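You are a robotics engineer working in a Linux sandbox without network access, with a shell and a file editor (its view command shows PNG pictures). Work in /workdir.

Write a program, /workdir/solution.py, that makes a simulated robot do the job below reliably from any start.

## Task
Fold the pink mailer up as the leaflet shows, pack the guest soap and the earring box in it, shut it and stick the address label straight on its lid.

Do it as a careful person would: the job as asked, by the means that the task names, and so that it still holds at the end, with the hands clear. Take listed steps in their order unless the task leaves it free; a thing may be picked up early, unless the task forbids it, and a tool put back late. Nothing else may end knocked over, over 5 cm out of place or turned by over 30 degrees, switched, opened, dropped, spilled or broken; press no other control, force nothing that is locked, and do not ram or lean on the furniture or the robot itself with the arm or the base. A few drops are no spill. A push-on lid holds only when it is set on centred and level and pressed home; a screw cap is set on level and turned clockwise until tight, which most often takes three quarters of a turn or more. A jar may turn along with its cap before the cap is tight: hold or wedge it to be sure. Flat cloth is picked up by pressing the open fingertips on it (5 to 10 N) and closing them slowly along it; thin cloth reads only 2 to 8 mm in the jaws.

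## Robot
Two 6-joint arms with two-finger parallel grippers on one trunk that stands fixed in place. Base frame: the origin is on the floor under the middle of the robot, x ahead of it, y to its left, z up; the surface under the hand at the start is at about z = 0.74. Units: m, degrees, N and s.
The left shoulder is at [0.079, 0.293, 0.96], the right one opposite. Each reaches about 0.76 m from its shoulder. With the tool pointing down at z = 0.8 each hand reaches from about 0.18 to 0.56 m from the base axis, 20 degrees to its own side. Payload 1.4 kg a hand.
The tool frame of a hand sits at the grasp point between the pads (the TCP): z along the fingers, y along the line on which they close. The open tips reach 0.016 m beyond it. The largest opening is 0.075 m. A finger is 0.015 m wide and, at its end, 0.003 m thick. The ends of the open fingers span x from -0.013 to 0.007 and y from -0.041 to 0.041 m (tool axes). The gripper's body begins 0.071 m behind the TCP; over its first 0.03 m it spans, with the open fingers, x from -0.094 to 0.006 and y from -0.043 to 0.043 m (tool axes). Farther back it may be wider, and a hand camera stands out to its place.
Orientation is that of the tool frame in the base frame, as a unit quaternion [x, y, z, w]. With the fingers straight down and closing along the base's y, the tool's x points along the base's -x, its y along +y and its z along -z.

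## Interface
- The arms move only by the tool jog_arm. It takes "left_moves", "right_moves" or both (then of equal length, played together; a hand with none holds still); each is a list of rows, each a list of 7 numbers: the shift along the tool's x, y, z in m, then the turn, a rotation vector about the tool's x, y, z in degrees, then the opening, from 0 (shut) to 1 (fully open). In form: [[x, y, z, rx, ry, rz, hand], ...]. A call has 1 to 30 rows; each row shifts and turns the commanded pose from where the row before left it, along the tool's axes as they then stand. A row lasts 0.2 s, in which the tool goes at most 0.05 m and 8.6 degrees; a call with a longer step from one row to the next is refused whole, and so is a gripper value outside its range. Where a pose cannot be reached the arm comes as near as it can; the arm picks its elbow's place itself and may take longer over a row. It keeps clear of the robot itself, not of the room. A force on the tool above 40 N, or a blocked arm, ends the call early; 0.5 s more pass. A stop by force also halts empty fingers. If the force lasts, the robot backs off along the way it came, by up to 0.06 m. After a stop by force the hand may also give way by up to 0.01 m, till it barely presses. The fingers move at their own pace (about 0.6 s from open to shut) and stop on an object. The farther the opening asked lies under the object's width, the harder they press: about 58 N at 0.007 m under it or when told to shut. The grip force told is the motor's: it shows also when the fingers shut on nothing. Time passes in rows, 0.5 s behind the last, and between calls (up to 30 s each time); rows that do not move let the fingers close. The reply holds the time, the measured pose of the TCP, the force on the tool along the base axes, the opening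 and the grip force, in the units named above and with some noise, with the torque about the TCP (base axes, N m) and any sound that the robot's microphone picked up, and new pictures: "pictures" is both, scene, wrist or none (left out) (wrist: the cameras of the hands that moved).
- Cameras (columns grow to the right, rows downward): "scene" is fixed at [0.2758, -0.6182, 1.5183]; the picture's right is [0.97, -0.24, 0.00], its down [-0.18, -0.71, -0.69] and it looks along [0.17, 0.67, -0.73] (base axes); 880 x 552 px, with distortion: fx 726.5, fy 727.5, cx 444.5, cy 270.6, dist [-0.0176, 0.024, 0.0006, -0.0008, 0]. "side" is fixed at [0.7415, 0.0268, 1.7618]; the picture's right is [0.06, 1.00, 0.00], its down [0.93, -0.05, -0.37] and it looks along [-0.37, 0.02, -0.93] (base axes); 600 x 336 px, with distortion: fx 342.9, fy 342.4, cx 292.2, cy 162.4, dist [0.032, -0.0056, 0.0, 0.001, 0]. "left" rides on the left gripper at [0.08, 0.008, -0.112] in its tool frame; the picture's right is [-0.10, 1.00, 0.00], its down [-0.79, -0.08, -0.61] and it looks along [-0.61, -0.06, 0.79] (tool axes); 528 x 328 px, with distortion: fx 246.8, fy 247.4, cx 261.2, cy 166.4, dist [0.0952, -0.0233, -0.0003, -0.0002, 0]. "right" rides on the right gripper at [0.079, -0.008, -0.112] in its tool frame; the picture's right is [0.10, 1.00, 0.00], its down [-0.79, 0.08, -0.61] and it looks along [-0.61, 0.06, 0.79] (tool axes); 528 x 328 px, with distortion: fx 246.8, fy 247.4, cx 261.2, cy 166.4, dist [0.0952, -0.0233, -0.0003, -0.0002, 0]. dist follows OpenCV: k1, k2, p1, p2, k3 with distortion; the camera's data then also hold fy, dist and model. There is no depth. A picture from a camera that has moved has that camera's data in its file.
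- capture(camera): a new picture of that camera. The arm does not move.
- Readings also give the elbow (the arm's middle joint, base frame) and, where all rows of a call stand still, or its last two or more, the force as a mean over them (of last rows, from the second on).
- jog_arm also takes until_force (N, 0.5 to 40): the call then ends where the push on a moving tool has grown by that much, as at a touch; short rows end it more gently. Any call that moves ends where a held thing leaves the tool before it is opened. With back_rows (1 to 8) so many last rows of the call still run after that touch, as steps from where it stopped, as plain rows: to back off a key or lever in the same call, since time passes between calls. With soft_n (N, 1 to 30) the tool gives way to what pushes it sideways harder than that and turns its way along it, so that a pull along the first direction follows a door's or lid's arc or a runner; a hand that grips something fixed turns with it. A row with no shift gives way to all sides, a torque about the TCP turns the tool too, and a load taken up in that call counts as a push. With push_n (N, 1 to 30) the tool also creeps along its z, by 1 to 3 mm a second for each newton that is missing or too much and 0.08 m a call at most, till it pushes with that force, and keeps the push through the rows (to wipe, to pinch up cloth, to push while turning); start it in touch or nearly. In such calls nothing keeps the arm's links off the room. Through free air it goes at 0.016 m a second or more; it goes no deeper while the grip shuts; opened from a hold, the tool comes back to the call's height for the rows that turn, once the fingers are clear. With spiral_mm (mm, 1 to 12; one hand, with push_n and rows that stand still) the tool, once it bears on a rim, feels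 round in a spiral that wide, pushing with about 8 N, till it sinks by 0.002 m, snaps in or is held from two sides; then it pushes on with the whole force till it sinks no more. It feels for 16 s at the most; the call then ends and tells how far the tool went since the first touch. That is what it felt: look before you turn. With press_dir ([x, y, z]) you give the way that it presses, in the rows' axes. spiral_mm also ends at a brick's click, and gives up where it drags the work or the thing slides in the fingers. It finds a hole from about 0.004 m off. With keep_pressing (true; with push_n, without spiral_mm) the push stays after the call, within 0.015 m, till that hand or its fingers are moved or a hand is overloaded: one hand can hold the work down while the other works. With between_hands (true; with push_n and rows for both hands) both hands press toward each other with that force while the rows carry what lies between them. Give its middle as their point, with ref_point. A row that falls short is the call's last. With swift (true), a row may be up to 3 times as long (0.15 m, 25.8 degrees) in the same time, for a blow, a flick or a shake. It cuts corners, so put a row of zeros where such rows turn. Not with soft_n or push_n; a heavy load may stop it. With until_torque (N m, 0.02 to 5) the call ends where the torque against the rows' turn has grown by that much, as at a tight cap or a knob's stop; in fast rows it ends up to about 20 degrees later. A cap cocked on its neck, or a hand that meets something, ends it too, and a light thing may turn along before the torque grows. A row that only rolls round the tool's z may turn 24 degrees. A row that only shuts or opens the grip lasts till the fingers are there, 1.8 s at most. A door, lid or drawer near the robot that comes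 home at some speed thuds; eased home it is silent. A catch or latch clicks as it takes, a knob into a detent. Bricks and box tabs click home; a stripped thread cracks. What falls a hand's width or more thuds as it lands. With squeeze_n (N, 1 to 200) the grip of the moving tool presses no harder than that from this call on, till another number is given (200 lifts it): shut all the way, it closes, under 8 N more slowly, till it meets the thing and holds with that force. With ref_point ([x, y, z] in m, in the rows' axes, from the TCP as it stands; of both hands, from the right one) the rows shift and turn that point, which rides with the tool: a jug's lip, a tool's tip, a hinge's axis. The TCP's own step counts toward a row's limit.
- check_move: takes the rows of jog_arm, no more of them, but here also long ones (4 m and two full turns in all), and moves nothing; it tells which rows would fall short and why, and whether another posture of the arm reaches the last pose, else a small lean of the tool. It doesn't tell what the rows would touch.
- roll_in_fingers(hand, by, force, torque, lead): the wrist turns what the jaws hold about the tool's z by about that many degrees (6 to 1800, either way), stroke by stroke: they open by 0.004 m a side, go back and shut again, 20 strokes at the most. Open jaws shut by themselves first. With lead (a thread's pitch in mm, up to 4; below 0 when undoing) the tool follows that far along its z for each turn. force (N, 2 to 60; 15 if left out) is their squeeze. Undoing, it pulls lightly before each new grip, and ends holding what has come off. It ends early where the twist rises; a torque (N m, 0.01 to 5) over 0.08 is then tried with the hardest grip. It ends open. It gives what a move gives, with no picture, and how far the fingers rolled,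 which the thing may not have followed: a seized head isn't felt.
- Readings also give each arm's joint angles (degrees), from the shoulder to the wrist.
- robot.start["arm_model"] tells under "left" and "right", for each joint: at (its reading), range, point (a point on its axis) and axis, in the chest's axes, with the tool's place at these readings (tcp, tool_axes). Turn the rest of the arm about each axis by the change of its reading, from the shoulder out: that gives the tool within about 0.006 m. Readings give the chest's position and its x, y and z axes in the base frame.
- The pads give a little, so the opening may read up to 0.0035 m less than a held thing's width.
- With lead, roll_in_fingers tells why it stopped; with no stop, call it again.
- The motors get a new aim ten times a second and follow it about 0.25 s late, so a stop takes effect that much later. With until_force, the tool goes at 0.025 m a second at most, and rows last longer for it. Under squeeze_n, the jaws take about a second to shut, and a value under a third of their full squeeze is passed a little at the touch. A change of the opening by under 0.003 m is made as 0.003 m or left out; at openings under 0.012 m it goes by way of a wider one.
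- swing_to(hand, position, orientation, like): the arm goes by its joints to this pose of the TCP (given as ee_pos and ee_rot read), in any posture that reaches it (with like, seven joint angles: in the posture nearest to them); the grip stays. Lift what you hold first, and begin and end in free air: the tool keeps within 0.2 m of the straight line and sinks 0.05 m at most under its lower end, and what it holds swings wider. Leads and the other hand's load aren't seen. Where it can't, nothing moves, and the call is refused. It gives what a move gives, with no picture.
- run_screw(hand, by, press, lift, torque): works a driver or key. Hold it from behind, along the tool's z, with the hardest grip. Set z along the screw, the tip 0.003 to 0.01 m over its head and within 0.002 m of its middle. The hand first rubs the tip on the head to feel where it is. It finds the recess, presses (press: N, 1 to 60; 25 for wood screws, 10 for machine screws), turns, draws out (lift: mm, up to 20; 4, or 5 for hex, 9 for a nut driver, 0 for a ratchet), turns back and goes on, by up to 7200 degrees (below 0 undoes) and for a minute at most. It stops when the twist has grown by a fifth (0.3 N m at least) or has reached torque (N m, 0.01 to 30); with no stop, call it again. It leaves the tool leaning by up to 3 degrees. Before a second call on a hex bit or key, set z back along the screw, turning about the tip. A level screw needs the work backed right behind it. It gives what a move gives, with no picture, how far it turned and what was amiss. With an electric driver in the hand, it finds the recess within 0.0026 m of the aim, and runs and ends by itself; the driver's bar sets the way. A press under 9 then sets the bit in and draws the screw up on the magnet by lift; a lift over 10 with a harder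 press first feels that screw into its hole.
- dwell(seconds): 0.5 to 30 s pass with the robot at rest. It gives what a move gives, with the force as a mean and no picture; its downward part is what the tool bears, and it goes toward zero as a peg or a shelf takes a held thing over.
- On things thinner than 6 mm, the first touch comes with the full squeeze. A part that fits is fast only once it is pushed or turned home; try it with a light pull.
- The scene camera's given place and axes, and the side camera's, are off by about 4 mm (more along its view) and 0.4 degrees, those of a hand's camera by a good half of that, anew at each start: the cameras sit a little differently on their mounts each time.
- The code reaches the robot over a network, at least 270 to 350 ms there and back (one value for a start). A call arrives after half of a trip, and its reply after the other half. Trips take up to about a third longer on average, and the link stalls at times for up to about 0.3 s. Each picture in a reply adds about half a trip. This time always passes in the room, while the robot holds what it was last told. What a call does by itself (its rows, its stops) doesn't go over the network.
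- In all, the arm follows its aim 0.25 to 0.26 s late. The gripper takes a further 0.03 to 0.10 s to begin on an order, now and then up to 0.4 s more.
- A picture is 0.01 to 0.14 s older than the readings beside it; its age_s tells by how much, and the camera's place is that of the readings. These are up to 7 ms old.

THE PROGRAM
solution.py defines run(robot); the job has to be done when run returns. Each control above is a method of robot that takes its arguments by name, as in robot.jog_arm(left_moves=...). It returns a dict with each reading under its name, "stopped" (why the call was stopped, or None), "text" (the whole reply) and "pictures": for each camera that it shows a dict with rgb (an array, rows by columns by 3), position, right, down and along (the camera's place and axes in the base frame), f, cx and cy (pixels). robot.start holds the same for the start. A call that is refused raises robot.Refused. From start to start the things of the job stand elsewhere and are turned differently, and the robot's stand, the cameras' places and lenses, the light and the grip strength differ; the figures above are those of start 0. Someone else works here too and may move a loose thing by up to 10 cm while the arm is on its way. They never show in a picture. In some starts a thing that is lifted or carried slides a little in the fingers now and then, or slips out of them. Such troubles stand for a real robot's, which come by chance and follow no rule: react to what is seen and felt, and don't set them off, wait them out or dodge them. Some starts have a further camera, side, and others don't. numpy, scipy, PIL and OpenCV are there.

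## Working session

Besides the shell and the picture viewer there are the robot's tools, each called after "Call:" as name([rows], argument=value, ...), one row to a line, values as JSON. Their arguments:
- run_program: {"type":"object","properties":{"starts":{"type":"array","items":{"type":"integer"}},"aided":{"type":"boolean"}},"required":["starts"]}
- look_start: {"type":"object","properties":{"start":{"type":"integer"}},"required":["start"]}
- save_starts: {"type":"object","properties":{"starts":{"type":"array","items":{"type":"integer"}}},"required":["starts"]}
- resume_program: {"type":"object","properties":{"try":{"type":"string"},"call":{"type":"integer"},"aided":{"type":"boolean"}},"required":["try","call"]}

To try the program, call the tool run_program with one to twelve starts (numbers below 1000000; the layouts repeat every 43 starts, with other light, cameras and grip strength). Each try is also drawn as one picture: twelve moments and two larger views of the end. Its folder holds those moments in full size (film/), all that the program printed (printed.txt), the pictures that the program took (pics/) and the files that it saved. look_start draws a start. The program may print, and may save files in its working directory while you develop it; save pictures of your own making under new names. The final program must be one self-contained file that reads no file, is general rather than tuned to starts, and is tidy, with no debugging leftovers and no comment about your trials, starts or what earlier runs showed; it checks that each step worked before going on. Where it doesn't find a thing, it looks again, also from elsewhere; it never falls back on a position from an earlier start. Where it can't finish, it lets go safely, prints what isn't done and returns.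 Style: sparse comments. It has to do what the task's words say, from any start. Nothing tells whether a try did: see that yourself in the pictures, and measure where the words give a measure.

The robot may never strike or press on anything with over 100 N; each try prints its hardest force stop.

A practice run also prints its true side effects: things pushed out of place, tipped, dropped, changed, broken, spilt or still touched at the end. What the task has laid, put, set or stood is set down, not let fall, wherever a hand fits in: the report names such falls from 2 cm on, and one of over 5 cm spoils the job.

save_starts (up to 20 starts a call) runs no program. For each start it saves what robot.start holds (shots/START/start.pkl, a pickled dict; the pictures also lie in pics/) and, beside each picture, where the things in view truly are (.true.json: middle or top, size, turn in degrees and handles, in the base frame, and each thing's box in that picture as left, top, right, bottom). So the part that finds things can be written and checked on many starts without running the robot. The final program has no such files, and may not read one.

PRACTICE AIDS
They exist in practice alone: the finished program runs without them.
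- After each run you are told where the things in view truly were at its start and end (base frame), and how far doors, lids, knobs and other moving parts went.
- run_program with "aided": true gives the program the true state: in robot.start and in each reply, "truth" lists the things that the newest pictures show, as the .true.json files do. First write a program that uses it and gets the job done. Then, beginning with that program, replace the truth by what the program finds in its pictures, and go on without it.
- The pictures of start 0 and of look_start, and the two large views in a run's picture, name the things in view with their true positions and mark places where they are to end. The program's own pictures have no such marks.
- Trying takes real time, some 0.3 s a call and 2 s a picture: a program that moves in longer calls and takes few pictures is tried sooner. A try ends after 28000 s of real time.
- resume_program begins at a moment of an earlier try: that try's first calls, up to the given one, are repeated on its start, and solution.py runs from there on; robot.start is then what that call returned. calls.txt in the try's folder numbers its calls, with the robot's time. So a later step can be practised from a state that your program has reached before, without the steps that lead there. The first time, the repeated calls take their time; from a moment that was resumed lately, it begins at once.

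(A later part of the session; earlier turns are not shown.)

```bash
cd /workdir && sed -n 470,903p dev/job.py
```

```text
    def shut_on_side(self, stroke, squeeze, force=4):
        stroke.gap = 0
        stroke.to(stroke.p * (0, 1, 1) + SIDE[stroke.hand] * 90 * X).wait(2)
        self.run(stroke.to(force=-force * Z, rows=2).wait(2), squeeze_n=squeeze, pictures="wrist")
        return self.clicked()

    def clicked(self):
        return self.clicks > 0

    def stroke_side(self, stroke, squeeze, roll):
        """Strokes down with a light pinch, which draws the inner wall along till its tab clicks home."""
        s = SIDE[stroke.hand]
        self.run(stroke.to(rows=2).wait(2), squeeze_n=squeeze)
        R = rot(-s * roll * Y) @ stroke.R
        for force in (1.1 * squeeze, 1.1 * squeeze + 5):
            stroke.by(-5 * Z, R=R, force=-force * Z, moment=-s * Y * 0.04 * squeeze * (roll > 0), rows=4)
            self.run(stroke.wait(1), pictures="wrist")
        stroke.rebase(True).R = rot(s * roll * Y) @ stroke.R
        self.run(stroke.to(force=-10 * Z, rows=2).wait(2), squeeze_n=200, pictures="wrist")
        return self.clicked()

    def open_on_side(self, stroke, height):
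        stroke.to(rows=1).to(gap=21).wait(2).to((SIDE[stroke.hand] * 87, 14, height), upright(Y, 44), step=8)
        self.run(stroke.wait(1), pictures="wrist")

    def lock_side(self, stroke):
        """Pinches the two walls of a side together, in several ways, till the tab clicks into its slot."""
        if self.shut_on_side(stroke, 200, 10) or self.stroke_side(stroke, 10, 0):
            return True
        for squeeze, roll in ((14, 7), (10, 0)):
            self.open_on_side(stroke, 32)
            self.shut_on_side(stroke, squeeze)
            if self.stroke_side(stroke, squeeze, roll):
                return True
        return False

    def let_go(self, stroke, gap=30):
        stroke.to(rows=1).to(gap=gap).wait(1)
        self.run(stroke.by(vec(0, -16, 75), step=25), pictures="wrist")

    def build_walls(self):
        hold = self.raise_back("right")
        self.trim_back(hold)
        left = self.roll_side("left")
        self.locate()
        if self.angles["left wall"] < 78:
            raise Trouble("a side wall did not come up")
        self.turn_back(hold, max(1, 91 - self.angles["back"]), 2, 16)
        self.run(hold.wait(1), pictures="wrist")
        locked = self.lock_side(left)
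        self.let_go(hold)
        self.locate()
        right = self.roll_side("right")
        self.lock_side(right)
        if not locked:
            self.clicks = 0
            self.open_on_side(left, 21)
            self.lock_side(left)
        self.let_go(left, 24)
        self.run(self.aside("left"), pictures="wrist")
        self.locate()
        self.haul(right.rebase(True), self.place_for(*CLOSING))
        self.let_go(right, 24)

    def in_panel(self, name):
        return panel_poses(self.angles)[name]

    def lid_axes(self, hand, lean):
        """Tool axes that close across the standing lid, with the fingers leaning in from the hand's side."""
        s = SIDE[hand]
        return self.in_panel("lid")[:3, :3] @ facing(vec(-s * sin(lean), -cos(lean), 0), vec(-s, 1, 0))

    def hold_lid(self, hand):
        s, F = SIDE[hand], self.in_panel("lid")
        way = [(at(F, (s * x, y, 1.5)), self.lid_axes(hand, lean), 44)
               for x, y, lean in ((152, 200, 48), (108, 168, 52), (64, 154, 68))]
        stroke = Stroke(self, hand, way[0][1], gap=44).arrive(way[0][0], 140)
        stroke.to(*way[1], step=20).to(*way[2], step=20)
        self.run(stroke.to(gap=0).wait(1), squeeze_n=200, pictures="wrist")
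        return stroke, [(None, None, 40), *way[1::-1]]

    def fold_over(self, hand, holder, hinge, out, lean, push):
        """One finger sweeps a flap of the standing lid round its crease, then the two pinch it flat."""
        F = self.in_panel("lid")
        along = lambda angle: F[:3, :3] @ (out * cos(angle) + Z * sin(angle))

        def key(angle, radius, gap):
            R = rot(X * np.interp(angle, (-12, 70), (18, 0))) @ self.lid_axes(hand, np.interp(angle, (75, 140), (50, lean)))
            return at(F, (*hinge, CARD / 2)) + radius * along(angle), R, gap

        p, R, _ = key(-24, 76, 0)
        stroke = Stroke(self, hand, R, F[:3, 2]).arrive(p, 110).to(*key(-36, 44, 0), step=18)
        for angle, gap, share in ((-12, 0, 0.2), (8, 18, 0.6), (30, 34, 0.9), (55, 48, 1), (80, 56, 1), (103, 56, 1), (125, 48, 0.8)):
            stroke.to(*key(angle, 36, gap), force=share * push * along(angle + 90))
        self.brace(holder, stroke, 1)
        self.run(stroke, holder, pictures="wrist")
        stroke.to(*key(150, 35, 24), force=-0.4 * push * along(0))
        self.brace(holder, stroke, 1)
        stroke.gap = 0
        self.run(stroke.to(*key(175, 34, 0), rows=2).wait(2), holder.to(rows=2), squeeze_n=200, pictures="wrist")
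        return stroke, [key(*k) for k in ((140, 34, 32), (105, 36, 46), (70, 42, 52), (28, 82, 52))]

    def leave(self, stroke, way):
        for key in way:
            stroke.to(*key, step=18)
        self.run(stroke, pictures="wrist")

    def fold_lid_flaps(self):
        holder, way_out = self.hold_lid("left")
        self.locate()
        self.leave(*self.fold_over("right", holder, (30, 212.1), Y, 55, 5))
        self.run(self.aside("right", 200), pictures="wrist")
        self.locate()
        right, right_out = self.fold_over("right", holder, (82.1, 148), X, 70, 3)
        self.leave(holder, way_out)
        self.locate()
        self.leave(*self.fold_over("left", right, (-82.1, 148), -X, 70, 3))
        self.leave(right, right_out)

    def shut_lid(self, hand):
        """One hand squeezes the tuck flap toward the lid and steers it in; the other presses the lid home."""
        s, R = SIDE[hand], upright(-SIDE[hand] * X, 25)
        fold = lambda lid, tuck: panel_poses({"back": 90, "lid": lid, "tuck": tuck})

        def grip(lid, tuck):
            T = fold(lid, tuck)
            front = at(T["tuck"], (s * 42, 241, 0))
            d = at(T["lid"], (s * 42, 180, 0)) - front
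            return front, rot(X * max(0, np.degrees(np.arctan2(d[2], d[1])))) @ R, np.linalg.norm(d)

        lid, tuck = self.angles["lid"] + self.angles["back"] - 90, self.angles["tuck"]
        stroke = Stroke(self, hand, R, -Y, 60).arrive(grip(lid, tuck)[0] + 20 * Z, 190)
        for angle in np.linspace(lid, max(lid, 42), 6):
            stroke.to(grip(angle, tuck + 5)[0])
        self.run(stroke, pictures="wrist")
        for key in ((44, 100), (43, 118), (44, 134), (54, 134), (64, 134), (72, 132)):
            stroke.to(*grip(*key), step=8)
            self.run(stroke, pictures="wrist", squeeze_n=15)
        self.locate()
        spot = lambda lid: at(fold(lid, 90)["lid"], (-s * 48, 172, 0))
        press = self.pin(OTHER[hand], spot(74), 4, 130, lean=33, tilt=-5)
        self.run(press, pictures="wrist")
        self.run(stroke.to(gap=stroke.gap + 6).by(-70 * stroke.R[:, 2], step=15), pictures="wrist")
        self.run(press.to(spot(82), force=-6 * Z, rows=2).to(spot(90), force=-22 * Z, rows=4).wait(1), pictures="wrist")
        self.run(press.to(rows=2).by(50 * Z, step=15), pictures="wrist")

    def grips(self, name, leans, skews=(0,)):
        """Frames on a thing (the jaws close along X) and leans with which the left hand reaches it."""
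        width, length, _ = THINGS[name]
        others = [P[:3, 3] for other, P in self.things.items() if other != name]
        for skew, lean in itertools.product(skews, leans):
            frames = [self.things[name] @ pose(R=rot(Z * (turn + skew))) for turn in range(0, 360, 90 if width == length else 180)]
            crowding = lambda F: sum(max(0, 50 - np.linalg.norm(at(F, (x, 4, 0)) - p)) for p in others for x in (-42, 42))
            for F in sorted(frames, key=lambda F: abs(wrap(yaw_of(F) + 120)) + 8 * crowding(F)):
                if self.reaches("left", *(placed(F, (0, 4, z), upright(Y, lean)) for z in (6, 60)), room=10):
                    yield F, lean

    def take(self, name, leans, skews=(0,)):
        """Picks a thing up a little. Returns the stroke and the hand's lean."""
        stroke = None
        for _ in range(4):
            F, lean = next(self.grips(name, leans, skews), (None, None))
            if F is None:
                raise Unreachable(f"the {name} is out of reach")
            stroke = Stroke(self, "left", upright(Y, lean), gap=OPEN, frame=F).arrive((0, 4, 42), 42 if stroke else 100)
            self.run(stroke.wait(1), pictures="wrist")
            before = self.things[name]
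            self.spot(name)
            if np.linalg.norm((inv(before) @ self.things[name])[:2, 3]) < 8:
                break
        stroke.frame = self.things[name] @ inv(before) @ F
        self.run(stroke.to((0, 4, 30)).to((0, 4, 6)).wait(1), pictures="wrist")
        stroke.gap = 0
        self.run(stroke.wait(6), squeeze_n=16)
        self.check_hold(name, self.run(stroke.by(Z * 30).wait(1), pictures="wrist"))
        return stroke, lean

    def check_hold(self, name, kept):
        if not kept or abs(self.width("left") - THINGS[name][0] - 2) > 8:
            raise Trouble(f"the {name} is not in the fingers")

    def put(self, name, stroke, height):
        self.check_hold(name, self.run(stroke.to((0, 4, height + 16), step=14).to((0, 4, height + 6), force=-2 * Z, step=5).wait(1)))
        self.run(stroke.to(gap=self.width("left") + 10, rows=1).wait(2), squeeze_n=200, pictures="wrist")
        self.things[name] = stroke.M

    def in_the_way(self, P, way):
        shapes = [np.array(panel[3], np.float32) for panel in PANELS.values()]
        points = [tuple(at(inv(M), P[:3, 3])[:2]) for M in way]
        return max(cv2.pointPolygonTest(shape, p, True) for shape in shapes for p in points) > -62

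    def park(self, name, way):
        """Sets a thing down where the blank will not touch it and where it can be taken for packing."""
        others = [P[:3, 3] for other, P in self.things.items() if other != name]
        spots = [flat_pose(x, y, 0) for y in (330, 365, 400, 435, 470) for x in (390, 440, 490, 540)]
        spot = min(spots, key=lambda P: 100 * self.in_the_way(P, way) + sum(max(0, 105 - np.linalg.norm(P[:3, 3] - p)) for p in others))
        stroke, lean = self.take(name, (10, 20, 0, 30, 40, 50), (0, 15, -15, 30, -30))
        for F in (spot @ pose(R=rot(Z * yaw)) for yaw in (-110, -90, -135, -70, -160, -45)):
            if self.reaches("left", *(placed(F, (0, 4, z), upright(Y, a)) for z in (6, 60) for a in (lean, PACK_LEAN)), room=10):
                break
        else:
            F = stroke.M
        stroke = Stroke(self, "left", stroke.R, frame=F).arrive((0, 4, 36), 36)
        self.put(name, stroke, 0)
        self.run(stroke.by(Z * 45, step=23))

    def pack(self, name):
        if not any(self.grips(name, [PACK_LEAN])):
            self.park(name, [self.M])
        stroke, _ = self.take(name, [PACK_LEAN])
        x = THINGS[name][2]
        stroke = Stroke(self, "left", stroke.R, frame=self.M @ pose((x, 2, 0))).arrive((-195 - x, 0, 38), 36)
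        self.check_hold(name, self.run(stroke.by(Z * 44, step=22), pictures="wrist"))
        self.locate()
        stroke.frame = self.M @ pose((x, 2, 0))
        self.check_hold(name, self.run(stroke.to((0, -10, 82), step=35).to((0, 4, 76)).wait(1), pictures="wrist"))
        self.put(name, stroke, CARD)
        self.run(stroke.to((0, -6, 80), step=20).by(vec(0, -45, 25), step=26), pictures="wrist")

    def intrusion(self, P):
        """How deep points lie in the feeder or the leaflet."""
        F, L = at(inv(self.feeder), P), at(inv(self.leaflet), P)
        feeder = np.minimum(60 - abs(F[..., 0]), 68 - abs(F[..., 1] - 41))
        return np.maximum(feeder, np.minimum(200 - abs(L[..., 0]), L[..., 1]))

    def place_for(self, zone, least, turn):
        """The place within both arms' reach, near the middle, at which the zone stays clear."""
        places = [flat_pose(x, y, turn - 90) for x in range(least, 441, 5) for y in range(-40, 131, 10) if x + 0.8 * y < 505]
        remote = lambda x, y: np.hypot(x - 402, y - 10) / 7 + 0.6 * max(0, 388 - x)
        return min(places, key=lambda M: remote(*M[:2, 3]) + max(0, self.intrusion(at(M, zone)).max() + 12))

    def way_to(self, goal, cell=20, notch=7.5):
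        """Poses of the flat blank from here to the goal, on which it brushes against as little as possible."""
        steps = np.arange(-8, 10), np.arange(-17, 15), np.arange(0, 360, notch)
        x, y, yaw = goal[0, 3] + cell * steps[0], goal[1, 3] + cell * steps[1], yaw_of(goal) + steps[2]
        turned = np.array([OUTLINE[::5, 0] @ rot(Z * a).T for a in yaw])
        toll = np.full((len(x), len(y), len(yaw)), 1e6)
        for i, j in itertools.product(range(1, len(x) - 1), range(1, len(y) - 1)):
            P = turned + (x[i], y[j], TABLE)
            depth = np.maximum(self.intrusion(P), 80 - P[..., 0]).max(1)
            remote = max(0, np.hypot(x[i] - 60, abs(y[j]) + 212) - 575) + max(0, min(goal[0, 3], self.M[0, 3]) - 20 - x[i])
            toll[i, j] = np.maximum(depth + 20, 0) ** 2 / 300 + remote / 15
        length = np.linalg.norm(np.indices((3, 3, 3)) - 1, axis=0)
        cost = np.full(toll.shape, 1e9)
        cost[8, 17, 0] = 0
        for _ in range(60):
            cost = np.minimum(cost, grey_erosion(cost, structure=-length, mode="wrap") + toll)
        node = (np.clip(abs(x - self.M[0, 3]).argmin(), 1, len(x) - 2), np.clip(abs(y - self.M[1, 3]).argmin(), 1, len(y) - 2),
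                int(np.round((yaw_of(self.M) - yaw_of(goal)) / notch)))
        track = [node]
        while cost[node[0], node[1], node[2] % len(yaw)] > 0:
            near = cost[node[0] - 1:node[0] + 2, node[1] - 1:node[1] + 2].take(node[2] + np.arange(-1, 2), 2, mode="wrap") + length
            near[1, 1, 1] = np.inf
            node = tuple(np.add(node, np.unravel_index(near.argmin(), near.shape)) - 1)
            track.append(node)
        track = np.array([(x[i], y[j], yaw_of(goal) + k * notch) for i, j, k in track])
        track[0] = *self.M[:2, 3], track[0, 2] + wrap(yaw_of(self.M) - track[0, 2])
        for _ in range(3):
            track[1:-1] = (track[:-2] + track[1:-1] + track[2:]) / 3
        return [flat_pose(*node) for node in track]

    def slide(self, way, span, height, force=7):
        """Two fingertips press on the blank and take it through the places in way."""
        moves = [inv(self.M) @ M for M in way]
        across = self.M[:3, :3].T @ rot(-Z * yaw_of(moves[-1]) / 2) @ -Y
        strokes = []
        for hand, s in SIDE.items():
            p = s * span * across + height * Z
            tips = [at(M, p) for M in (self.M, *way)]
            far = max(tips, key=lambda t: np.linalg.norm((t - self.arms[hand].points[0])[:2]))
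            R = self.M[:3, :3].T @ self.eased(hand, placed(np.eye(4), far + Z * 30, upright(s * Y, 63 - 0.45 * span)))[:3, :3]
            strokes.append(Stroke(self, hand, R).arrive(p + Z * 12, 90 + height / 2).to(p - Z * 3, force=-3 * Z, step=6).wait(1))
        self.run(*strokes)
        for stroke in strokes:
            stroke.touched(height)
            p = stroke.p * (1, 1, 0) + Z * height
            for T in moves:
                lead = 0.5 * force * unit((at(T, p) - stroke.p) * (1, 1, 0) + 1e-6)
                stroke.to(at(T, p), force=lead - force * Z, step=15)
        self.run(*strokes)
        for _ in range(2):
            lags = [(stroke.p - stroke.reached()) * (1, 1, 0) for stroke in strokes]
            if max(map(np.linalg.norm, lags)) > 6:
                self.run(*(stroke.to(force=stroke.force + np.clip(0.3 * lag, -3, 3), rows=2)
                           for stroke, lag in zip(strokes, lags)))
        for stroke in strokes:
            stroke.to(stroke.reached() * (1, 1, 0) + Z * height, force=-force * Z, rows=2).to(rows=2).by(Z * 30, step=15)
        self.run(*strokes)
        self.M = way[-1]

    def bring_blank(self):
        way = self.way_to(self.work)
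        for name in THINGS:
            if self.in_the_way(self.things[name], way[1:] + [self.work]):
                self.park(name, way)
                self.clear()
        turns = np.cumsum([0] + [wrap(yaw_of(b) - yaw_of(a)) for a, b in zip(way, way[1:])])
        share = abs(turns[-1]) / max(1, np.ceil(abs(turns[-1]) / 66))
        count = len(way) if share == abs(turns[-1]) else np.argmax(abs(turns) > share)
        self.slide(way[1:count] or [self.work], 88, CARD)

    def bring_box(self, goal):
        turn, shift = np.clip(wrap(yaw_of(goal) - yaw_of(self.M)), -60, 60), goal[:3, 3] - self.M[:3, 3]
        count = int(max(abs(turn) / 5, np.linalg.norm(shift) / 12, 2))
        self.slide([pose(self.M[:3, 3] + s * shift, rot(Z * s * turn) @ self.M[:3, :3])
                    for s in np.arange(1, count + 1) / count], 60, LID)

    def survey(self):
        """Looks over the table with both hands' cameras for the things, the label and the leaflet."""
        views = []
        for x, lean in ((310, 0), (380, 27)):
            paths = {h: self.cross(h, self.eased(h, placed(flat_pose(x, -s * 250, -90), (0, 0, 230), upright(Y, lean))), TABLE + 140)
                     for h, s in SIDE.items()}
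            self.play(paths, rest=1, pictures="both")
            views += [self.look(h) for h in HANDS]
        grid = table_grid((760, 0), 330, 6, 0)
        seen = sum(evidence(view, "paper", grid) * (evidence(view, "card", grid) < 0) for view in views)
        _, M = match(np.clip(seen, -1, 1) * (grid[..., 0] > 540), grid, [rectangle(200, 40)], range(-105, -74, 3), 30)
        self.leaflet = M @ pose(-40 * Y)
        return views

    def until(self, done, step, *args, tries=3):
        """Repeats a step till it is seen to have worked."""
        why = "it did not take"
        for _ in range(tries):
            if done():
                return
            try:
                step(*args)
            except Trouble as trouble:
                why = self.note(trouble)
            self.clear()
        if not done():
            raise Trouble(f"{step.__name__.replace('_', ' ')} failed: {why}")

    def bent(self, name, angle):
        return lambda: self.angles[name] > angle

    def keep_square(self, shift=25, turn=7):
        if self.astray(self.work, shift, turn):
            self.until(lambda: not self.astray(self.work, shift, turn), self.square, tries=2)

    def arrange(self):
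        self.work = self.place_for(*CREASING)
        ready = lambda: not self.astray(self.work, 28, 10) and not any(self.in_the_way(P, [self.work]) for P in self.things.values())
        self.until(ready, self.bring_blank, tries=7)

    def make_creases(self):
        for hand in HANDS[::-1]:
            self.until(self.bent(hand + " back ear", 70), self.fold_back_ear, hand, tries=4)
            self.keep_square(35, 12)
        self.until(self.bent("back", 13), self.crease_back, "right")
        self.until(self.bent("front", 83.5), self.fold_front, "left", tries=4)
        self.keep_square()
        for hand in HANDS:
            self.until(self.bent(hand + " front ear", 70), self.fold_front_ear, hand)
        self.keep_square()
        for hand in HANDS:
            self.until(self.bent(hand + " wall", 15), self.crease_side, hand)

    def label_plan(self):
        """Tool axes that reach the label's free edge, and a place for the mailer where they reach its lid."""
        grips = itertools.product((15, 22, 30, 38, 46, 54), range(-60, 61, 15), (1, -1))
        places = list(itertools.product((410, 450, 490), (0, -45, 45), range(-75, 76, 15), (23, 31)))
        places.sort(key=lambda p: p[0] + abs(p[1]) + 2 * abs(p[2] + 5) + 20 * p[3])
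        for pitch, turn, side in sorted(grips, key=lambda g: g[0] + 0.4 * abs(g[1])):
            grip = lambda pitch: rot(-X * pitch) @ rot(Z * turn) @ facing(Y, side * X)
            if not self.reaches("right", *(placed(self.feeder, p, grip(pitch)) for p in label_way(grip(pitch), FEEDER)), room=8):
                continue
            for x, y, yaw, slope in places:
                M = flat_pose(x, y, yaw - 90)
                poses = [placed(M @ LABEL_PLACE, p, grip(slope)) for p in label_way(grip(slope), LID)]
                if self.intrusion(at(M, BOX_RIM)).max() < -25 and self.reaches("right", *poses, room=20) \
                        and self.label_pin(M @ LABEL_PLACE, poses)[0] > 36:
                    return grip(pitch), grip(slope), M
        raise Unreachable("the label is out of reach")

    def label_pin(self, F, others):
        """The room, place and axes with which the left hand best holds the label down beside the right one."""
        best = (-np.inf, None, None)
        for x, heading, lean in itertools.product((-28, 0, 28), (-65, -35), (30, 40)):
            p, R = vec(x, 22, LID), F[:3, :3].T @ facing(leaning((-Y, lean), (X, -5)), rot(Z * heading) @ X)
            poses = [placed(F, p + z * Z, R) for z in (0, 45)]
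            if self.reaches("left", *poses):
                room = min(self.apart(poses[0], T) for T in others[:3])
                best = max(best, (min(room, self.apart(poses[1], others[0])), p, R), key=lambda b: b[0])
                if best[0] > 44:
                    break
        return best

    def away(self, hand):
        T = inv(self.M) @ self.eased(hand, placed(flat_pose(350, -SIDE[hand] * 340, -90), Z * 170, upright(unit((-SIDE[hand], 0.6, 0)), 15)))
        return Stroke(self, hand, T[:3, :3], gap=OPEN).arrive(at(T, TIP), 130)

    def take_label(self, R):
        """Pinches a corner of the label and lifts it off the feeder."""
        high = self.feeder[:3, :3].T @ self.eased("right", placed(self.feeder, (0, -10, 140), upright(Y, 10)))[:3, :3]
        self.run(Stroke(self, "right", high, gap=OPEN, frame=self.feeder).arrive((0, -10, 140), 130).wait(1), self.away("left"), pictures="wrist")
        self.spot_label()
        p, before, _, above = label_way(R, FEEDER)
        stroke = Stroke(self, "right", R, gap=24, frame=self.feeder).arrive(before, 140)
        self.run(stroke.wait(1), pictures="wrist")
        self.run(stroke.to(p, step=8))
        self.run(stroke.to(p + 0.6 * (p - stroke.reached())).wait(1), pictures="wrist")
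        stroke.gap = 0
        self.run(stroke.wait(4), squeeze_n=200, pictures="wrist")
        self.run(stroke.by(28 * Z).wait(1), pictures="wrist")
        self.run(stroke.to(above + 10 * Z), pictures="both")

    def lay_label(self, R):
        F = self.M @ LABEL_PLACE
        p, back, clear, above = label_way(R, LID)
        stroke = Stroke(self, "right", R, frame=F).arrive(above + 10 * Z, 150)
        self.run(stroke.wait(1), pictures="both")
        self.run(stroke.to(p + 22 * Z).wait(1), pictures="wrist")
        self.run(stroke.to(p + 7 * Z, step=5).wait(1), pictures="wrist")
        _, spot, axes = self.label_pin(F, [placed(F, q, R) for q in (p, back, clear)])
        pin = Stroke(self, "left", axes, frame=F).arrive(spot + 40 * Z, 120)
        self.run(pin, pictures="wrist")
        self.run(pin.to(spot + 8 * Z).to(spot, force=-7 * Z, rows=3).wait(1), pictures="wrist")
        self.run(stroke.to(gap=9).by(3 * Z).wait(1), pictures="wrist")
        self.run(stroke.to(back + 10 * Z, step=6), pictures="wrist")
        self.run(stroke.to(clear, step=20), pin.wait(2).to(rows=1).by(Z * 45, step=15), pictures="wrist")
        self.run(self.away("left"))

    def smooth_label(self):
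        dabs = [at(LABEL_PLACE, (x, y, LID)) for x, y in ((-30, 22), (0, 22), (30, 22), (30, 0), (30, -22), (0, -22), (-30, -22), (-30, 0), (0, 0))]
        far = max(at(self.M, dabs), key=lambda p: np.linalg.norm(p - self.arms["left"].points[0]))
        R = self.M[:3, :3].T @ self.eased("left", placed(np.eye(4), far + (8, 0, 40), upright(unit((1, -1, 0)), 10)))[:3, :3]
        pin = Stroke(self, "left", R).arrive(dabs[0] + 12 * Z, 110)
        for p in dabs:
            pin.to(p + 10 * Z, step=30).to(p, force=-7 * Z, rows=2).wait(1).to(p + 10 * Z, rows=1)
        self.run(pin.by(40 * Z, step=20), pictures="wrist")
```

```bash
cd /workdir && cat dev/harness.py && cat dev/show.py dev/pics.py dev/common.py
```

```text
"dev only: logging proxy, offline stand-in, clearance model"
import sys,os,time,pickle,glob,traceback; sys.path.insert(0,'/workdir/dev')
from core import *
import common
np.set_printoptions(suppress=True,precision=1,linewidth=220)
AB={'front wall':'front','back wall':'back','lid':'lid','tuck flap':'tuck'}
for h in HANDS:
    for a,b in (('front ear','front ear'),('back ear','back ear'),('lid wing','wing'),('outer wall','wall'),('wall top','top'),('inner wall','inner')): AB[f'{h} {a}']=f'{h} {b}'
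short=lambda n:(''.join(w[0] for w in n.split()).upper()+('g' if 'wing' in n else '')) if ' ' in n else n[0].upper()
def startno():
    m=re.search(r'start(\d+)',os.getcwd()); return int(m.group(1)) if m else 20
def truth_of(r):
    A={};M=None;O={}
    for t in r.get('truth') or []:
        n=t['name']
        if n=='pink mailer': M=t
        elif n.startswith('pink mailer ') and 'now' in t: A[AB.get(n[12:],n[12:])]=t['now']
        else: O[n]=t
    return M,A,O
def capsules(arm,q,gap):
    T,P,ax=arm.chain(q); C=[]; g=gap/2
    t=lambda *p:at(T,p)
    for s in (1,-1):
        C+=[('tip',t(-1,s*(g+2),12),t(-8,s*(g+4),-12),4),('finger',t(-8,s*(g+5),-15),t(-15,s*(g+10),-62),13),('finger',t(-18,s*(g+4),-15),t(-62,s*(g+8),-66),10)]
        C+=[('body',t(-16,s*24,-93),t(-72,s*24,-93),24)]
    C+=[('cam',t(80,0,-112),t(88,0,-124),20),('stalk',t(0,0,-125),t(80,0,-122),8),('motor',t(-43,0,-115),P[5],33),('j5',P[5],P[4],36),('j4',P[4],P[3],38),('fore',P[3],P[2],36),('upper',P[2],P[1],40)]
    return C
def segd(a,b,c,d):
    s=np.linspace(0,1,12)[:,None]; P=a+(b-a)*s; e=d-c; u=np.clip((P-c)@e/(e@e+1e-9),0,1); return np.linalg.norm(P-c-u[:,None]*e,axis=1).min()
def clearance(arms,q,gap):
    L,R=[capsules(arms[h],q[h],gap[h]) for h in HANDS]
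    A,B=[np.array([[c[1],c[2]] for c in C]) for C in (L,R)]; ra,rb=[np.array([c[3] for c in C]) for C in (L,R)]
    P=A[:,None,:1]+(A[:,None,1:]-A[:,None,:1])*np.linspace(0,1,12)[:,None]; c=B[None,:,:1]; e=B[None,:,1:]-c
    u=np.clip(((P-c)*e).sum(-1,keepdims=True)/((e*e).sum(-1,keepdims=True)+1e-9),0,1); D=np.linalg.norm(P-c-u*e,axis=-1).min(-1)-ra[:,None]-rb
    lk=np.array([c[0] in('j4','j5','fore','motor') for c in L]); D=D-10*(lk[:,None]&lk)
    i,k=np.unravel_index(D.argmin(),D.shape); best=(round(D[i,k]),L[i][0],R[k][0])
    for h in HANDS: best=min(best,(round(arms[h].room(q[h]))+25,h,'BASE'))
    return best
class Proxy:
    def __init__(s,robot,n0=0):
        s.rb=robot; s.start=robot.start; s.Refused=robot.Refused; s.n=n0; s.log=[]; s.f=open('log.txt','w'); s.job=None; s.t0=time.time(); s.M=None; s.A={}; s.O=truth_of(robot.start)[2]; s.seen={}; s.last=robot.start; s.states={}
        s.log.append(dict(robot.start,n=n0,tag='start',M=None))
    def say(s,*a): print(*a,file=s.f,flush=True)
    def __getattr__(s,name):
        def call(**k):
            s.snap()
            r=getattr(s.rb,name)(**k); s.n+=1; s.note(name,r,k); return r
        return call
    def snap(s):
        j=s.job
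        if j is not None:
            try: s.states[s.n]=pickle.dumps({k:v for k,v in j.__dict__.items() if k not in('robot','reply')})
            except Exception as e: pass
    def note(s,name,r,k):
        st=[f for f in traceback.extract_stack() if not f.filename.endswith('harness.py') and f.name not in('play','move','<module>','run','<lambda>','view','_run_code','_run_module_code','run_path','_run_module_as_main')]
        tag=f'{st[-1].name}:{st[-1].lineno}' if st else ''
        if 'left_ee_pos' in r: s.last=r
        M,A,O=truth_of(r); s.A.update(A); j=s.job; out=[f"{s.n} {s.last['clock']:.0f}s {tag}"]; Mj=getattr(j,'M',None)
        if j is not None and Mj is not None and name!='capture':
            keep=j.reply; j.reply=s.last
            for h in HANDS:
                if h+'_moves' in k or name!='jog_arm':
                    out.append(f"{h[0]}{at(inv(Mj)@j.tool(h),TIP)} F{np.round(Mj[:3,:3].T@np.array(s.last[h+'_contact_force'])).astype(int)} w{j.width(h):.1f}")
            j.reply=keep
        if M is not None and Mj is not None:
            d=inv(Mj)@flat_pose(1000*M['centre'][0],1000*M['centre'][1],M['yaw']); out.append(f"M({d[0,3]:.0f},{d[1,3]:.0f},{yaw_of(d):.0f}"+(f",t{M['tilt']})" if M['tilt'] else ')'))
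        s.O.update(O)
        for n,t in O.items():
            if n in('guest soap','earring box','address label','label feeder') and Mj is not None:
                d=inv(Mj)@getattr(j,'bias',np.eye(4))@pose(1000*np.array(t['centre']),rot(Z*t['yaw'])); w=f"{n.split()[-1]}({d[0,3]:.0f},{d[1,3]:.0f},{d[2,3]:.0f},{yaw_of(d):.0f},t{t['tilt']})"
                key=(tuple(np.round(t['centre'],3)),round(t['yaw']),t['tilt'])
                if s.seen.setdefault(n,key)!=key: out.append(w); s.seen[n]=key
        out.append(' '.join(f"{short(n)}={v:.0f}" for n,v in sorted(A.items())))
        if r.get('stopped'): out.append('STOP '+r['stopped'][11:75])
        for key,v in r.items():
            if 'reach' in key or 'heard' in key or 'sound' in key or 'hits' in key or 'microphone' in key: out.append(f'!! {key[:22]}: {str(v)[:150]}')
        s.say(*out); s.log.append(dict({**s.last,'pictures':{}},**r,n=s.n,tag=tag,M=Mj,wall=time.time()-s.t0,kw=k,A=dict(s.A)))
    def close(s):
        s.snap(); s.say('wall',round(time.time()-s.t0)); pickle.dump(s.log,open('log.pkl','wb')); pickle.dump(s.states,open('states.pkl','wb'))
def runjob(robot,cls,script,resume=None):
    p=Proxy(robot,resume[1] if resume else 0)
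    if resume:
        j=cls.__new__(cls); j.__dict__.update(pickle.loads(pickle.load(open(f'/workdir/runs/{resume[0]}/states.pkl','rb'))[resume[1]])); j.robot=p; j.reply=robot.start
        if 'left_ee_pos' not in j.reply: j.reply=p.last=[e for e in pickle.load(open(f'/workdir/runs/{resume[0]}/log.pkl','rb')) if e['n']==resume[1]][0]
    else: j=cls(p)
    p.job=j
    if isinstance(robot,Fake): cls.sight=lambda *a,**k:None
    try: script(j)
    except Exception:
        p.say(traceback.format_exc()[-900:])
        if isinstance(robot,Fake): traceback.print_exc()
    p.close()
class Fake:
    "arms follow the rows exactly; reports reach and arm-arm clearance"
    class Refused(Exception): pass
    worst=(999,); warn=24
    def __init__(s,start,resume=None):
        st,T=common.load(start%43); s.start=dict(st); s.pics=st['pictures']; rig=Rig(s); s.arms=rig.arms; s.T=dict(rig.aim); s.n=0
        if resume:
            s.start=dict([e for e in pickle.load(open(f'/workdir/runs/{resume[0]}/log.pkl','rb')) if e['n']==resume[1]][0]); s.n=resume[1]
            S=pickle.loads(pickle.load(open(f'/workdir/runs/{resume[0]}/states.pkl','rb'))[resume[1]]); s.T=dict(S['aim']); s.arms=S['arms']
        s.r={k:v for k,v in s.start.items() if k.startswith(HANDS) and 'reach' not in k}; s.r.update(clock=0,pictures={},stopped=None); s.trace=[]
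    def jog_arm(s,**k):
        r=dict(s.r); s.n+=1; n=max(len(k.get(h+'_moves',[])) for h in HANDS); q={h:np.array(r[h+'_joint angles'])[Arm.JOINTS] for h in HANDS}; worst=(999,); assert 0<n<=30
        for i in range(n):
            for h in HANDS:
                if h+'_moves' not in k: continue
                row=np.array(k[h+'_moves'][i]); assert np.linalg.norm(row[:3])<=0.05 and (np.linalg.norm(row[3:6])<=8.6),row
                s.T[h]=s.T[h]@nudge(row[:6]*[1000,1000,1000,1,1,1]); r[h+'_width']=row[6]*0.075
                try: q[h]=s.arms[h].joints_for(s.T[h],q[h],-0.3) if not s.arms[h].error.any() else s.arms[h].solve(s.T[h],q[h])
                except Unreachable: print('SHORT',s.n,i,h,q[h])
            gap={h:r[h+'_width']*1000 for h in HANDS}; worst=min(worst,clearance(s.arms,q,gap)+(i,)); s.trace.append((s.n,dict(q),gap))
        s.worst=min(s.worst,worst)
        if worst[0]<s.warn: print('call',s.n,'clearance',worst)
        for h in HANDS: r[h+'_joint angles']=np.insert(q[h],2,0); r[h+'_ee_pos']=s.T[h][:3,3]/1000; r[h+'_ee_rot']=Rotation.from_matrix(s.T[h][:3,:3]).as_quat()
        r['clock']+=0.2*n+0.9; s.r=r; return r
    def capture(s,camera): return {'pictures':{camera:s.pics.get(camera,s.pics['scene'])}}
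    def dwell(s,seconds): return s.r
    def swing_to(s,**k): return s.r
def true_M(j):
    M,_,_=truth_of(j.reply)
    return None if M is None else flat_pose(1000*M['centre'][0],1000*M['centre'][1],M['yaw'])
class Aided:
    "locate() from the truth, shifted as the calibration saw it"
    def lock(j):
        T=true_M(j); j.bias=np.eye(4) if T is None else j.M@inv(T)
    def locate(j,*a,**k):
        if true_M(j) is not None: j.M=j.bias@true_M(j)
        j.angles={**{n:0 for n in PANELS},**j.robot.A}
    def lifted(j,name):
        A=j.robot.A; return sum(A.get(n,0) for n in ([name] if 'inner' not in name else [name[:-5]+x for x in('inner','top','wall')]))>12
"show.py RUN [regex]: log lines with only the angles that changed"
import sys,glob,re
for d in sorted(glob.glob(f'/workdir/runs/{sys.argv[1]}*')):
    print('==',d.split('/')[-1]); last={}; cur={}
    for l in open(d+'/log.txt'):
        l=l.rstrip(); cur.update(re.findall(r' ([A-Za-z]{1,3})=(-?\d+)',l))
        if re.match(r'\d+ \d+s',l):
            ch={k:v for k,v in sorted(cur.items()) if abs(int(v)-int(last.get(k,0)))>1}
            l=re.sub(r' [A-Za-z]{1,3}=-?\d+','',l); l=re.sub(r'(-?\d+\.\d?)(?=[ \]])',lambda m:str(round(float(m.group(1)))),l); l=re.sub(r' +\]',']',re.sub(r'\[ +','[',re.sub(' +',' ',l)))
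            l=re.sub(r'[lr]\[-?2[01]\d -?\d+ 1[34]\d\] F\[[^\]]*\] w7[45] ','',l)+' '+' '.join(f'{k}={v}' for k,v in ch.items())
            if len(sys.argv)<3 or re.search(sys.argv[2],l) or 'STOP' in l or '!!' in l: print(l[:230]); last.update(ch)
        elif len(sys.argv)<3 or not l.startswith('  ') or re.search(sys.argv[2],l): print(l[:230])
"pics.py RUN n:cam n:cam ... [s=scale] [w=cols]"
import sys,pickle,numpy as np,cv2
L={e['n']:e for e in pickle.load(open(f'/workdir/runs/{sys.argv[1]}/log.pkl','rb'))}; o=dict(a.split('=') for a in sys.argv[2:] if '=' in a); sc=float(o.get('s',1)); ims=[]
for a in sys.argv[2:]:
    if '=' in a: continue
    n,c=a.split(':'); c={'l':'left','r':'right','s':'scene','d':'side'}[c]; p=L[int(n)]['pictures'].get(c)
    im=np.zeros((328,528,3),np.uint8) if p is None else np.ascontiguousarray(p['rgb']); im=cv2.resize(im,(int(528*sc),int(328*sc)),interpolation=cv2.INTER_CUBIC if sc>1 else cv2.INTER_AREA); cv2.putText(im,a,(4,14),0,.5,(255,255,0),1); ims.append(im)
W=int(o.get('w',3)); ims+=[ims[0]*0]*(-len(ims)%W); cv2.imwrite('/workdir/out/a.png',np.vstack([np.hstack(ims[i:i+W]) for i in range(0,len(ims),W)])[...,::-1])
import json,glob,pickle,os,math
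import numpy as np, cv2
def load(i):
    s=pickle.load(open(f'/workdir/shots/{i}/start.pkl','rb'))
    T={}
    for f in glob.glob(f'/workdir/shots/{i}/pics/*.true.json'):
        for t in json.load(open(f))['things']: T[t['name']]=t
    return s,T
def project(c,P):
    P=np.asarray(P,float)
    d=P-np.asarray(c['position'])
    z=d@np.asarray(c['along']); x=d@np.asarray(c['right'])/z; y=d@np.asarray(c['down'])/z
    k1,k2,p1,p2,k3=c['dist']
    r2=x*x+y*y; g=1+k1*r2+k2*r2*r2+k3*r2**3
    xd=x*g+2*p1*x*y+p2*(r2+2*x*x); yd=y*g+p1*(r2+2*y*y)+2*p2*x*y
    bad=(z<0.02)|(r2>2.2)
    u=np.where(bad,-1e4,c['f']*xd+c['cx']); v=np.where(bad,-1e4,c['fy']*yd+c['cy'])
    return np.stack([u,v],-1)
def rectify(c,o,ex,ey,w,h,res):
    u,v=np.meshgrid(np.arange(w),np.arange(h))
    P=np.asarray(o)+res*((u-w/2)[...,None]*np.asarray(ex)+(v-h/2)[...,None]*np.asarray(ey))
    m=project(c,P).astype(np.float32)
    return cv2.remap(np.ascontiguousarray(c['rgb']),m[...,0],m[...,1],cv2.INTER_CUBIC)
def save(n,im): cv2.imwrite(n,im[...,::-1])
```

Call:
run_program(aided=true, starts=[47,56,61,63,68,44,43,69,46,51,76,64])

```text
start 47: the program ran to its end; ended at 576 s after 238 calls; force stops 0; side effects: order earrings broken; picture: runs/054_start47/film.png
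truly, at the start (base frame, m): pink mailer middle [0.468, 0.057, 0.741], turned -105.0 degrees; guest soap middle [0.55, 0.389, 0.749], turned 145.0 degrees; pink mailer inside top [0.472, 0.056, 0.743], turned -105.0 degrees; earring box middle [0.404, 0.296, 0.749], turned -113.0 degrees; address label middle [0.543, -0.255, 0.815], turned -104.0 degrees; pink mailer right front ear middle [0.362, -0.031, 0.741], turned to -0.0 degrees (shut 90.0, open 0.0); pink mailer left front ear middle [0.418, 0.186, 0.741], turned to -0.0 degrees (shut 90.0, open 0.0); pink mailer right wall top middle [0.429, -0.095, 0.741], turned to -0.0 degrees (shut 90.0, open 0.0); pink mailer right inner wall middle [0.42, -0.127, 0.741], turned to -0.0 degrees (shut 90.0, open 0.0); pink mailer right outer wall middle [0.437, -0.063, 0.741], turned to -0.0 degrees (shut 90.0, open 0.0); pink mailer front wall middle [0.389, 0.078, 0.741], turned to 0.0 degrees (shut 90.0, open 0.0); pink mailer left outer wall middle [0.499, 0.177, 0.741], turned to -0.0 degrees (shut 90.0, open 0.0); pink mailer left wall top middle [0.508, 0.21, 0.741], turned to -0.0 degrees (shut 90.0, open 0.0); pink mailer left inner wall middle [0.516, 0.242, 0.741], turned to -0.0 degrees (shut 90.0, open 0.0); pink mailer right back ear middle [0.518, -0.072, 0.741], turned to 0.0 degrees (shut 90.0, open 0.0); pink mailer left back ear middle [0.574, 0.146, 0.741], turned to 0.0 degrees (shut 90.0, open 0.0)
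truly, at the end (base frame, m): pink mailer middle [0.354, 0.079, 0.741], turned -104.0 degrees; guest soap middle [0.365, 0.114, 0.752], turned 165.0 degrees; pink mailer inside top [0.358, 0.078, 0.743], turned -104.0 degrees; earring box middle [0.389, 0.324, 0.749], turned -110.0 degrees; address label middle [0.543, -0.255, 0.815], turned -104.0 degrees; pink mailer left lid wing middle [0.388, 0.153, 0.843], turned to 93.3 degrees (shut 90.0, open 0.0); pink mailer left wall top middle [0.375, 0.166, 0.803], turned to 80.1 degrees (shut 90.0, open 0.0); pink mailer left front ear middle [0.347, 0.173, 0.771], turned to 89.5 degrees (shut 90.0, open 0.0); pink mailer tuck flap middle [0.349, 0.08, 0.891], turned to 85.4 degrees (shut 90.0, open 0.0); pink mailer left outer wall middle [0.376, 0.169, 0.772], turned to 89.6 degrees (shut 90.0, open 0.0); pink mailer left inner wall middle [0.375, 0.163, 0.774], turned to 99.1 degrees (shut 90.0, open 0.0); pink mailer left back ear middle [0.403, 0.159, 0.771], turned to 89.5 degrees (shut 90.0, open 0.0); pink mailer lid middle [0.389, 0.07, 0.85], turned to 17.8 degrees (shut 90.0, open 0.0); pink mailer front wall middle [0.304, 0.091, 0.772], turned to 89.5 degrees (shut 90.0, open 0.0); pink mailer back wall middle [0.404, 0.066, 0.772], turned to 90.0 degrees (shut 90.0, open 0.0); pink mailer right lid wing middle [0.351, 0.0, 0.843], turned to 103.2 degrees (shut 90.0, open 0.0)
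truly, parts that move: pink mailer right front ear turns from 90 (shut) to 0 (open) degrees: -0 at the start, -78.7 to 172 on the way, 89.5 at the end; pink mailer left front ear turns from 90 (shut) to 0 (open) degrees: -0 at the start, -78.7 to 172 on the way, 89.5 at the end; pink mailer right wall top turns from 90 (shut) to 0 (open) degrees: -0 at the start, -0 to 99.1 on the way, 79.7 at the end; pink mailer right inner wall turns from 90 (shut) to 0 (open) degrees: -0 at the start, -0 to 111 on the way, 99.5 at the end; pink mailer right outer wall turns from 90 (shut) to 0 (open) degrees: -0 at the start, -0 to 90.4 on the way, 89.6 at the end; pink mailer front wall turns from 90 (shut) to 0 (open) degrees: 0 at the start, 0 to 165.9 on the way, 89.5 at the end; pink mailer left outer wall turns from 90 (shut) to 0 (open) degrees: -0 at the start, -0 to 90.5 on the way, 89.6 at the end; pink mailer left wall top turns from 90 (shut) to 0 (open) degrees: -0 at the start, -0 to 91.4 on the way, 80.1 at the end

start 56: the program ran to its end; ended at 508 s after 200 calls; force stops 1, the hardest at 40 N; side effects: order earrings broken; picture: runs/054_start56/film.png
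truly, at the start (base frame, m): pink mailer middle [0.351, 0.052, 0.741], turned -112.0 degrees; guest soap middle [0.466, 0.409, 0.749], turned 110.0 degrees; pink mailer inside top [0.354, 0.051, 0.743], turned -112.0 degrees; earring box middle [0.607, 0.202, 0.749], turned 167.0 degrees; address label middle [0.523, -0.252, 0.815], turned -118.0 degrees; pink mailer right outer wall middle [0.305, -0.063, 0.741], turned to -0.0 degrees (shut 90.0, open 0.0); pink mailer left front ear middle [0.317, 0.186, 0.741], turned to -0.0 degrees (shut 90.0, open 0.0); pink mailer right wall top middle [0.292, -0.095, 0.741], turned to -0.0 degrees (shut 90.0, open 0.0); pink mailer right back ear middle [0.384, -0.082, 0.741], turned to 0.0 degrees (shut 90.0, open 0.0); pink mailer right inner wall middle [0.28, -0.125, 0.741], turned to -0.0 degrees (shut 90.0, open 0.0); pink mailer left wall top middle [0.409, 0.199, 0.741], turned to -0.0 degrees (shut 90.0, open 0.0); pink mailer right front ear middle [0.234, -0.023, 0.741], turned to -0.0 degrees (shut 90.0, open 0.0); pink mailer left inner wall middle [0.421, 0.23, 0.741], turned to -0.0 degrees (shut 90.0, open 0.0); pink mailer left outer wall middle [0.396, 0.167, 0.741], turned to -0.0 degrees (shut 90.0, open 0.0); pink mailer back wall middle [0.427, 0.022, 0.741], turned to -0.0 degrees (shut 90.0, open 0.0); pink mailer right lid wing middle [0.463, -0.105, 0.741], turned to 0.0 degrees (shut 90.0, open 0.0)
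truly, at the end (base frame, m): pink mailer middle [0.394, 0.0, 0.741], turned -98.0 degrees; guest soap middle [0.397, 0.04, 0.752], turned 171.0 degrees; pink mailer inside top [0.398, 0.0, 0.743], turned -98.0 degrees; earring box middle [0.392, -0.025, 0.752], turned 170.0 degrees; address label middle [0.523, -0.252, 0.815], turned -118.0 degrees; pink mailer right lid wing middle [0.414, -0.08, 0.853], turned to 103.6 degrees (shut 90.0, open 0.0); pink mailer right wall top middle [0.381, -0.089, 0.803], turned to 81.9 degrees (shut 90.0, open 0.0); pink mailer left wall top middle [0.407, 0.089, 0.803], turned to 80.3 degrees (shut 90.0, open 0.0); pink mailer left lid wing middle [0.436, 0.075, 0.853], turned to 93.6 degrees (shut 90.0, open 0.0); pink mailer left front ear middle [0.378, 0.094, 0.771], turned to 89.5 degrees (shut 90.0, open 0.0); pink mailer right outer wall middle [0.381, -0.092, 0.772], turned to 89.6 degrees (shut 90.0, open 0.0); pink mailer right front ear middle [0.352, -0.085, 0.771], turned to 89.5 degrees (shut 90.0, open 0.0); pink mailer left outer wall middle [0.408, 0.093, 0.772], turned to 89.6 degrees (shut 90.0, open 0.0); pink mailer right inner wall middle [0.382, -0.085, 0.774], turned to 97.4 degrees (shut 90.0, open 0.0); pink mailer left inner wall middle [0.407, 0.086, 0.774], turned to 98.9 degrees (shut 90.0, open 0.0); pink mailer right back ear middle [0.41, -0.093, 0.771], turned to 89.5 degrees (shut 90.0, open 0.0)
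truly, parts that move: pink mailer right outer wall turns from 90 (shut) to 0 (open) degrees: -0 at the start, -0 to 90.4 on the way, 89.6 at the end; pink mailer left front ear turns from 90 (shut) to 0 (open) degrees: -0 at the start, -78.7 to 172 on the way, 89.5 at the end; pink mailer right wall top turns from 90 (shut) to 0 (open) degrees: -0 at the start, -0.1 to 98.2 on the way, 81.9 at the end; pink mailer right back ear turns from 90 (shut) to 0 (open) degrees: 0 at the start, 0 to 172 on the way, 89.5 at the end; pink mailer right inner wall turns from 90 (shut) to 0 (open) degrees: -0 at the start, -0.1 to 110.2 on the way, 97.4 at the end; pink mailer left wall top turns from 90 (shut) to 0 (open) degrees: -0 at the start, -0.1 to 89.9 on the way, 80.3 at the end; pink mailer right front ear turns from 90 (shut) to 0 (open) degrees: -0 at the start, -78.7 to 172 on the way, 89.5 at the end; pink mailer left inner wall turns from 90 (shut) to 0 (open) degrees: -0 at the start, -0 to 111.3 on the way, 98.9 at the end

start 61: the program ran to its end; ended at 585 s after 235 calls; force stops 0; side effects: order earrings broken; picture: runs/054_start61/film.png
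truly, at the start (base frame, m): pink mailer middle [0.361, -0.016, 0.741], turned -96.0 degrees; guest soap middle [0.591, 0.206, 0.749], turned 6.0 degrees; pink mailer inside top [0.365, -0.017, 0.743], turned -96.0 degrees; earring box middle [0.331, 0.255, 0.749], turned -107.0 degrees; address label middle [0.414, -0.447, 0.815], turned -123.0 degrees; pink mailer left inner wall middle [0.381, 0.174, 0.741], turned to -0.0 degrees (shut 90.0, open 0.0); pink mailer right outer wall middle [0.348, -0.14, 0.741], turned to -0.0 degrees (shut 90.0, open 0.0); pink mailer left wall top middle [0.378, 0.141, 0.741], turned to -0.0 degrees (shut 90.0, open 0.0); pink mailer right front ear middle [0.269, -0.12, 0.741], turned to -0.0 degrees (shut 90.0, open 0.0); pink mailer right wall top middle [0.344, -0.173, 0.741], turned to -0.0 degrees (shut 90.0, open 0.0); pink mailer left outer wall middle [0.374, 0.107, 0.741], turned to -0.0 degrees (shut 90.0, open 0.0); pink mailer right inner wall middle [0.341, -0.206, 0.741], turned to -0.0 degrees (shut 90.0, open 0.0); pink mailer left front ear middle [0.293, 0.104, 0.741], turned to -0.0 degrees (shut 90.0, open 0.0); pink mailer right back ear middle [0.429, -0.137, 0.741], turned to 0.0 degrees (shut 90.0, open 0.0); pink mailer front wall middle [0.28, -0.008, 0.741], turned to 0.0 degrees (shut 90.0, open 0.0); pink mailer left back ear middle [0.453, 0.087, 0.741], turned to 0.0 degrees (shut 90.0, open 0.0)
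truly, at the end (base frame, m): pink mailer middle [0.405, 0.036, 0.741], turned -95.0 degrees; guest soap middle [0.404, 0.07, 0.752], turned -5.0 degrees; pink mailer inside top [0.409, 0.036, 0.743], turned -95.0 degrees; earring box middle [0.396, 0.006, 0.752], turned -96.0 degrees; address label middle [0.414, -0.447, 0.815], turned -123.0 degrees; pink mailer left wall top middle [0.413, 0.126, 0.803], turned to 80.2 degrees (shut 90.0, open 0.0); pink mailer right lid wing middle [0.429, -0.043, 0.853], turned to 103.6 degrees (shut 90.0, open 0.0); pink mailer left lid wing middle [0.443, 0.113, 0.853], turned to 93.5 degrees (shut 90.0, open 0.0); pink mailer right wall top middle [0.397, -0.054, 0.803], turned to 80.7 degrees (shut 90.0, open 0.0); pink mailer left front ear middle [0.384, 0.128, 0.771], turned to 89.5 degrees (shut 90.0, open 0.0); pink mailer left outer wall middle [0.414, 0.129, 0.772], turned to 89.6 degrees (shut 90.0, open 0.0); pink mailer left inner wall middle [0.413, 0.122, 0.774], turned to 99.0 degrees (shut 90.0, open 0.0); pink mailer right outer wall middle [0.396, -0.057, 0.772], turned to 89.6 degrees (shut 90.0, open 0.0); pink mailer right front ear middle [0.368, -0.051, 0.771], turned to 89.5 degrees (shut 90.0, open 0.0); pink mailer right inner wall middle [0.397, -0.05, 0.774], turned to 98.5 degrees (shut 90.0, open 0.0); pink mailer left back ear middle [0.442, 0.123, 0.771], turned to 89.5 degrees (shut 90.0, open 0.0)
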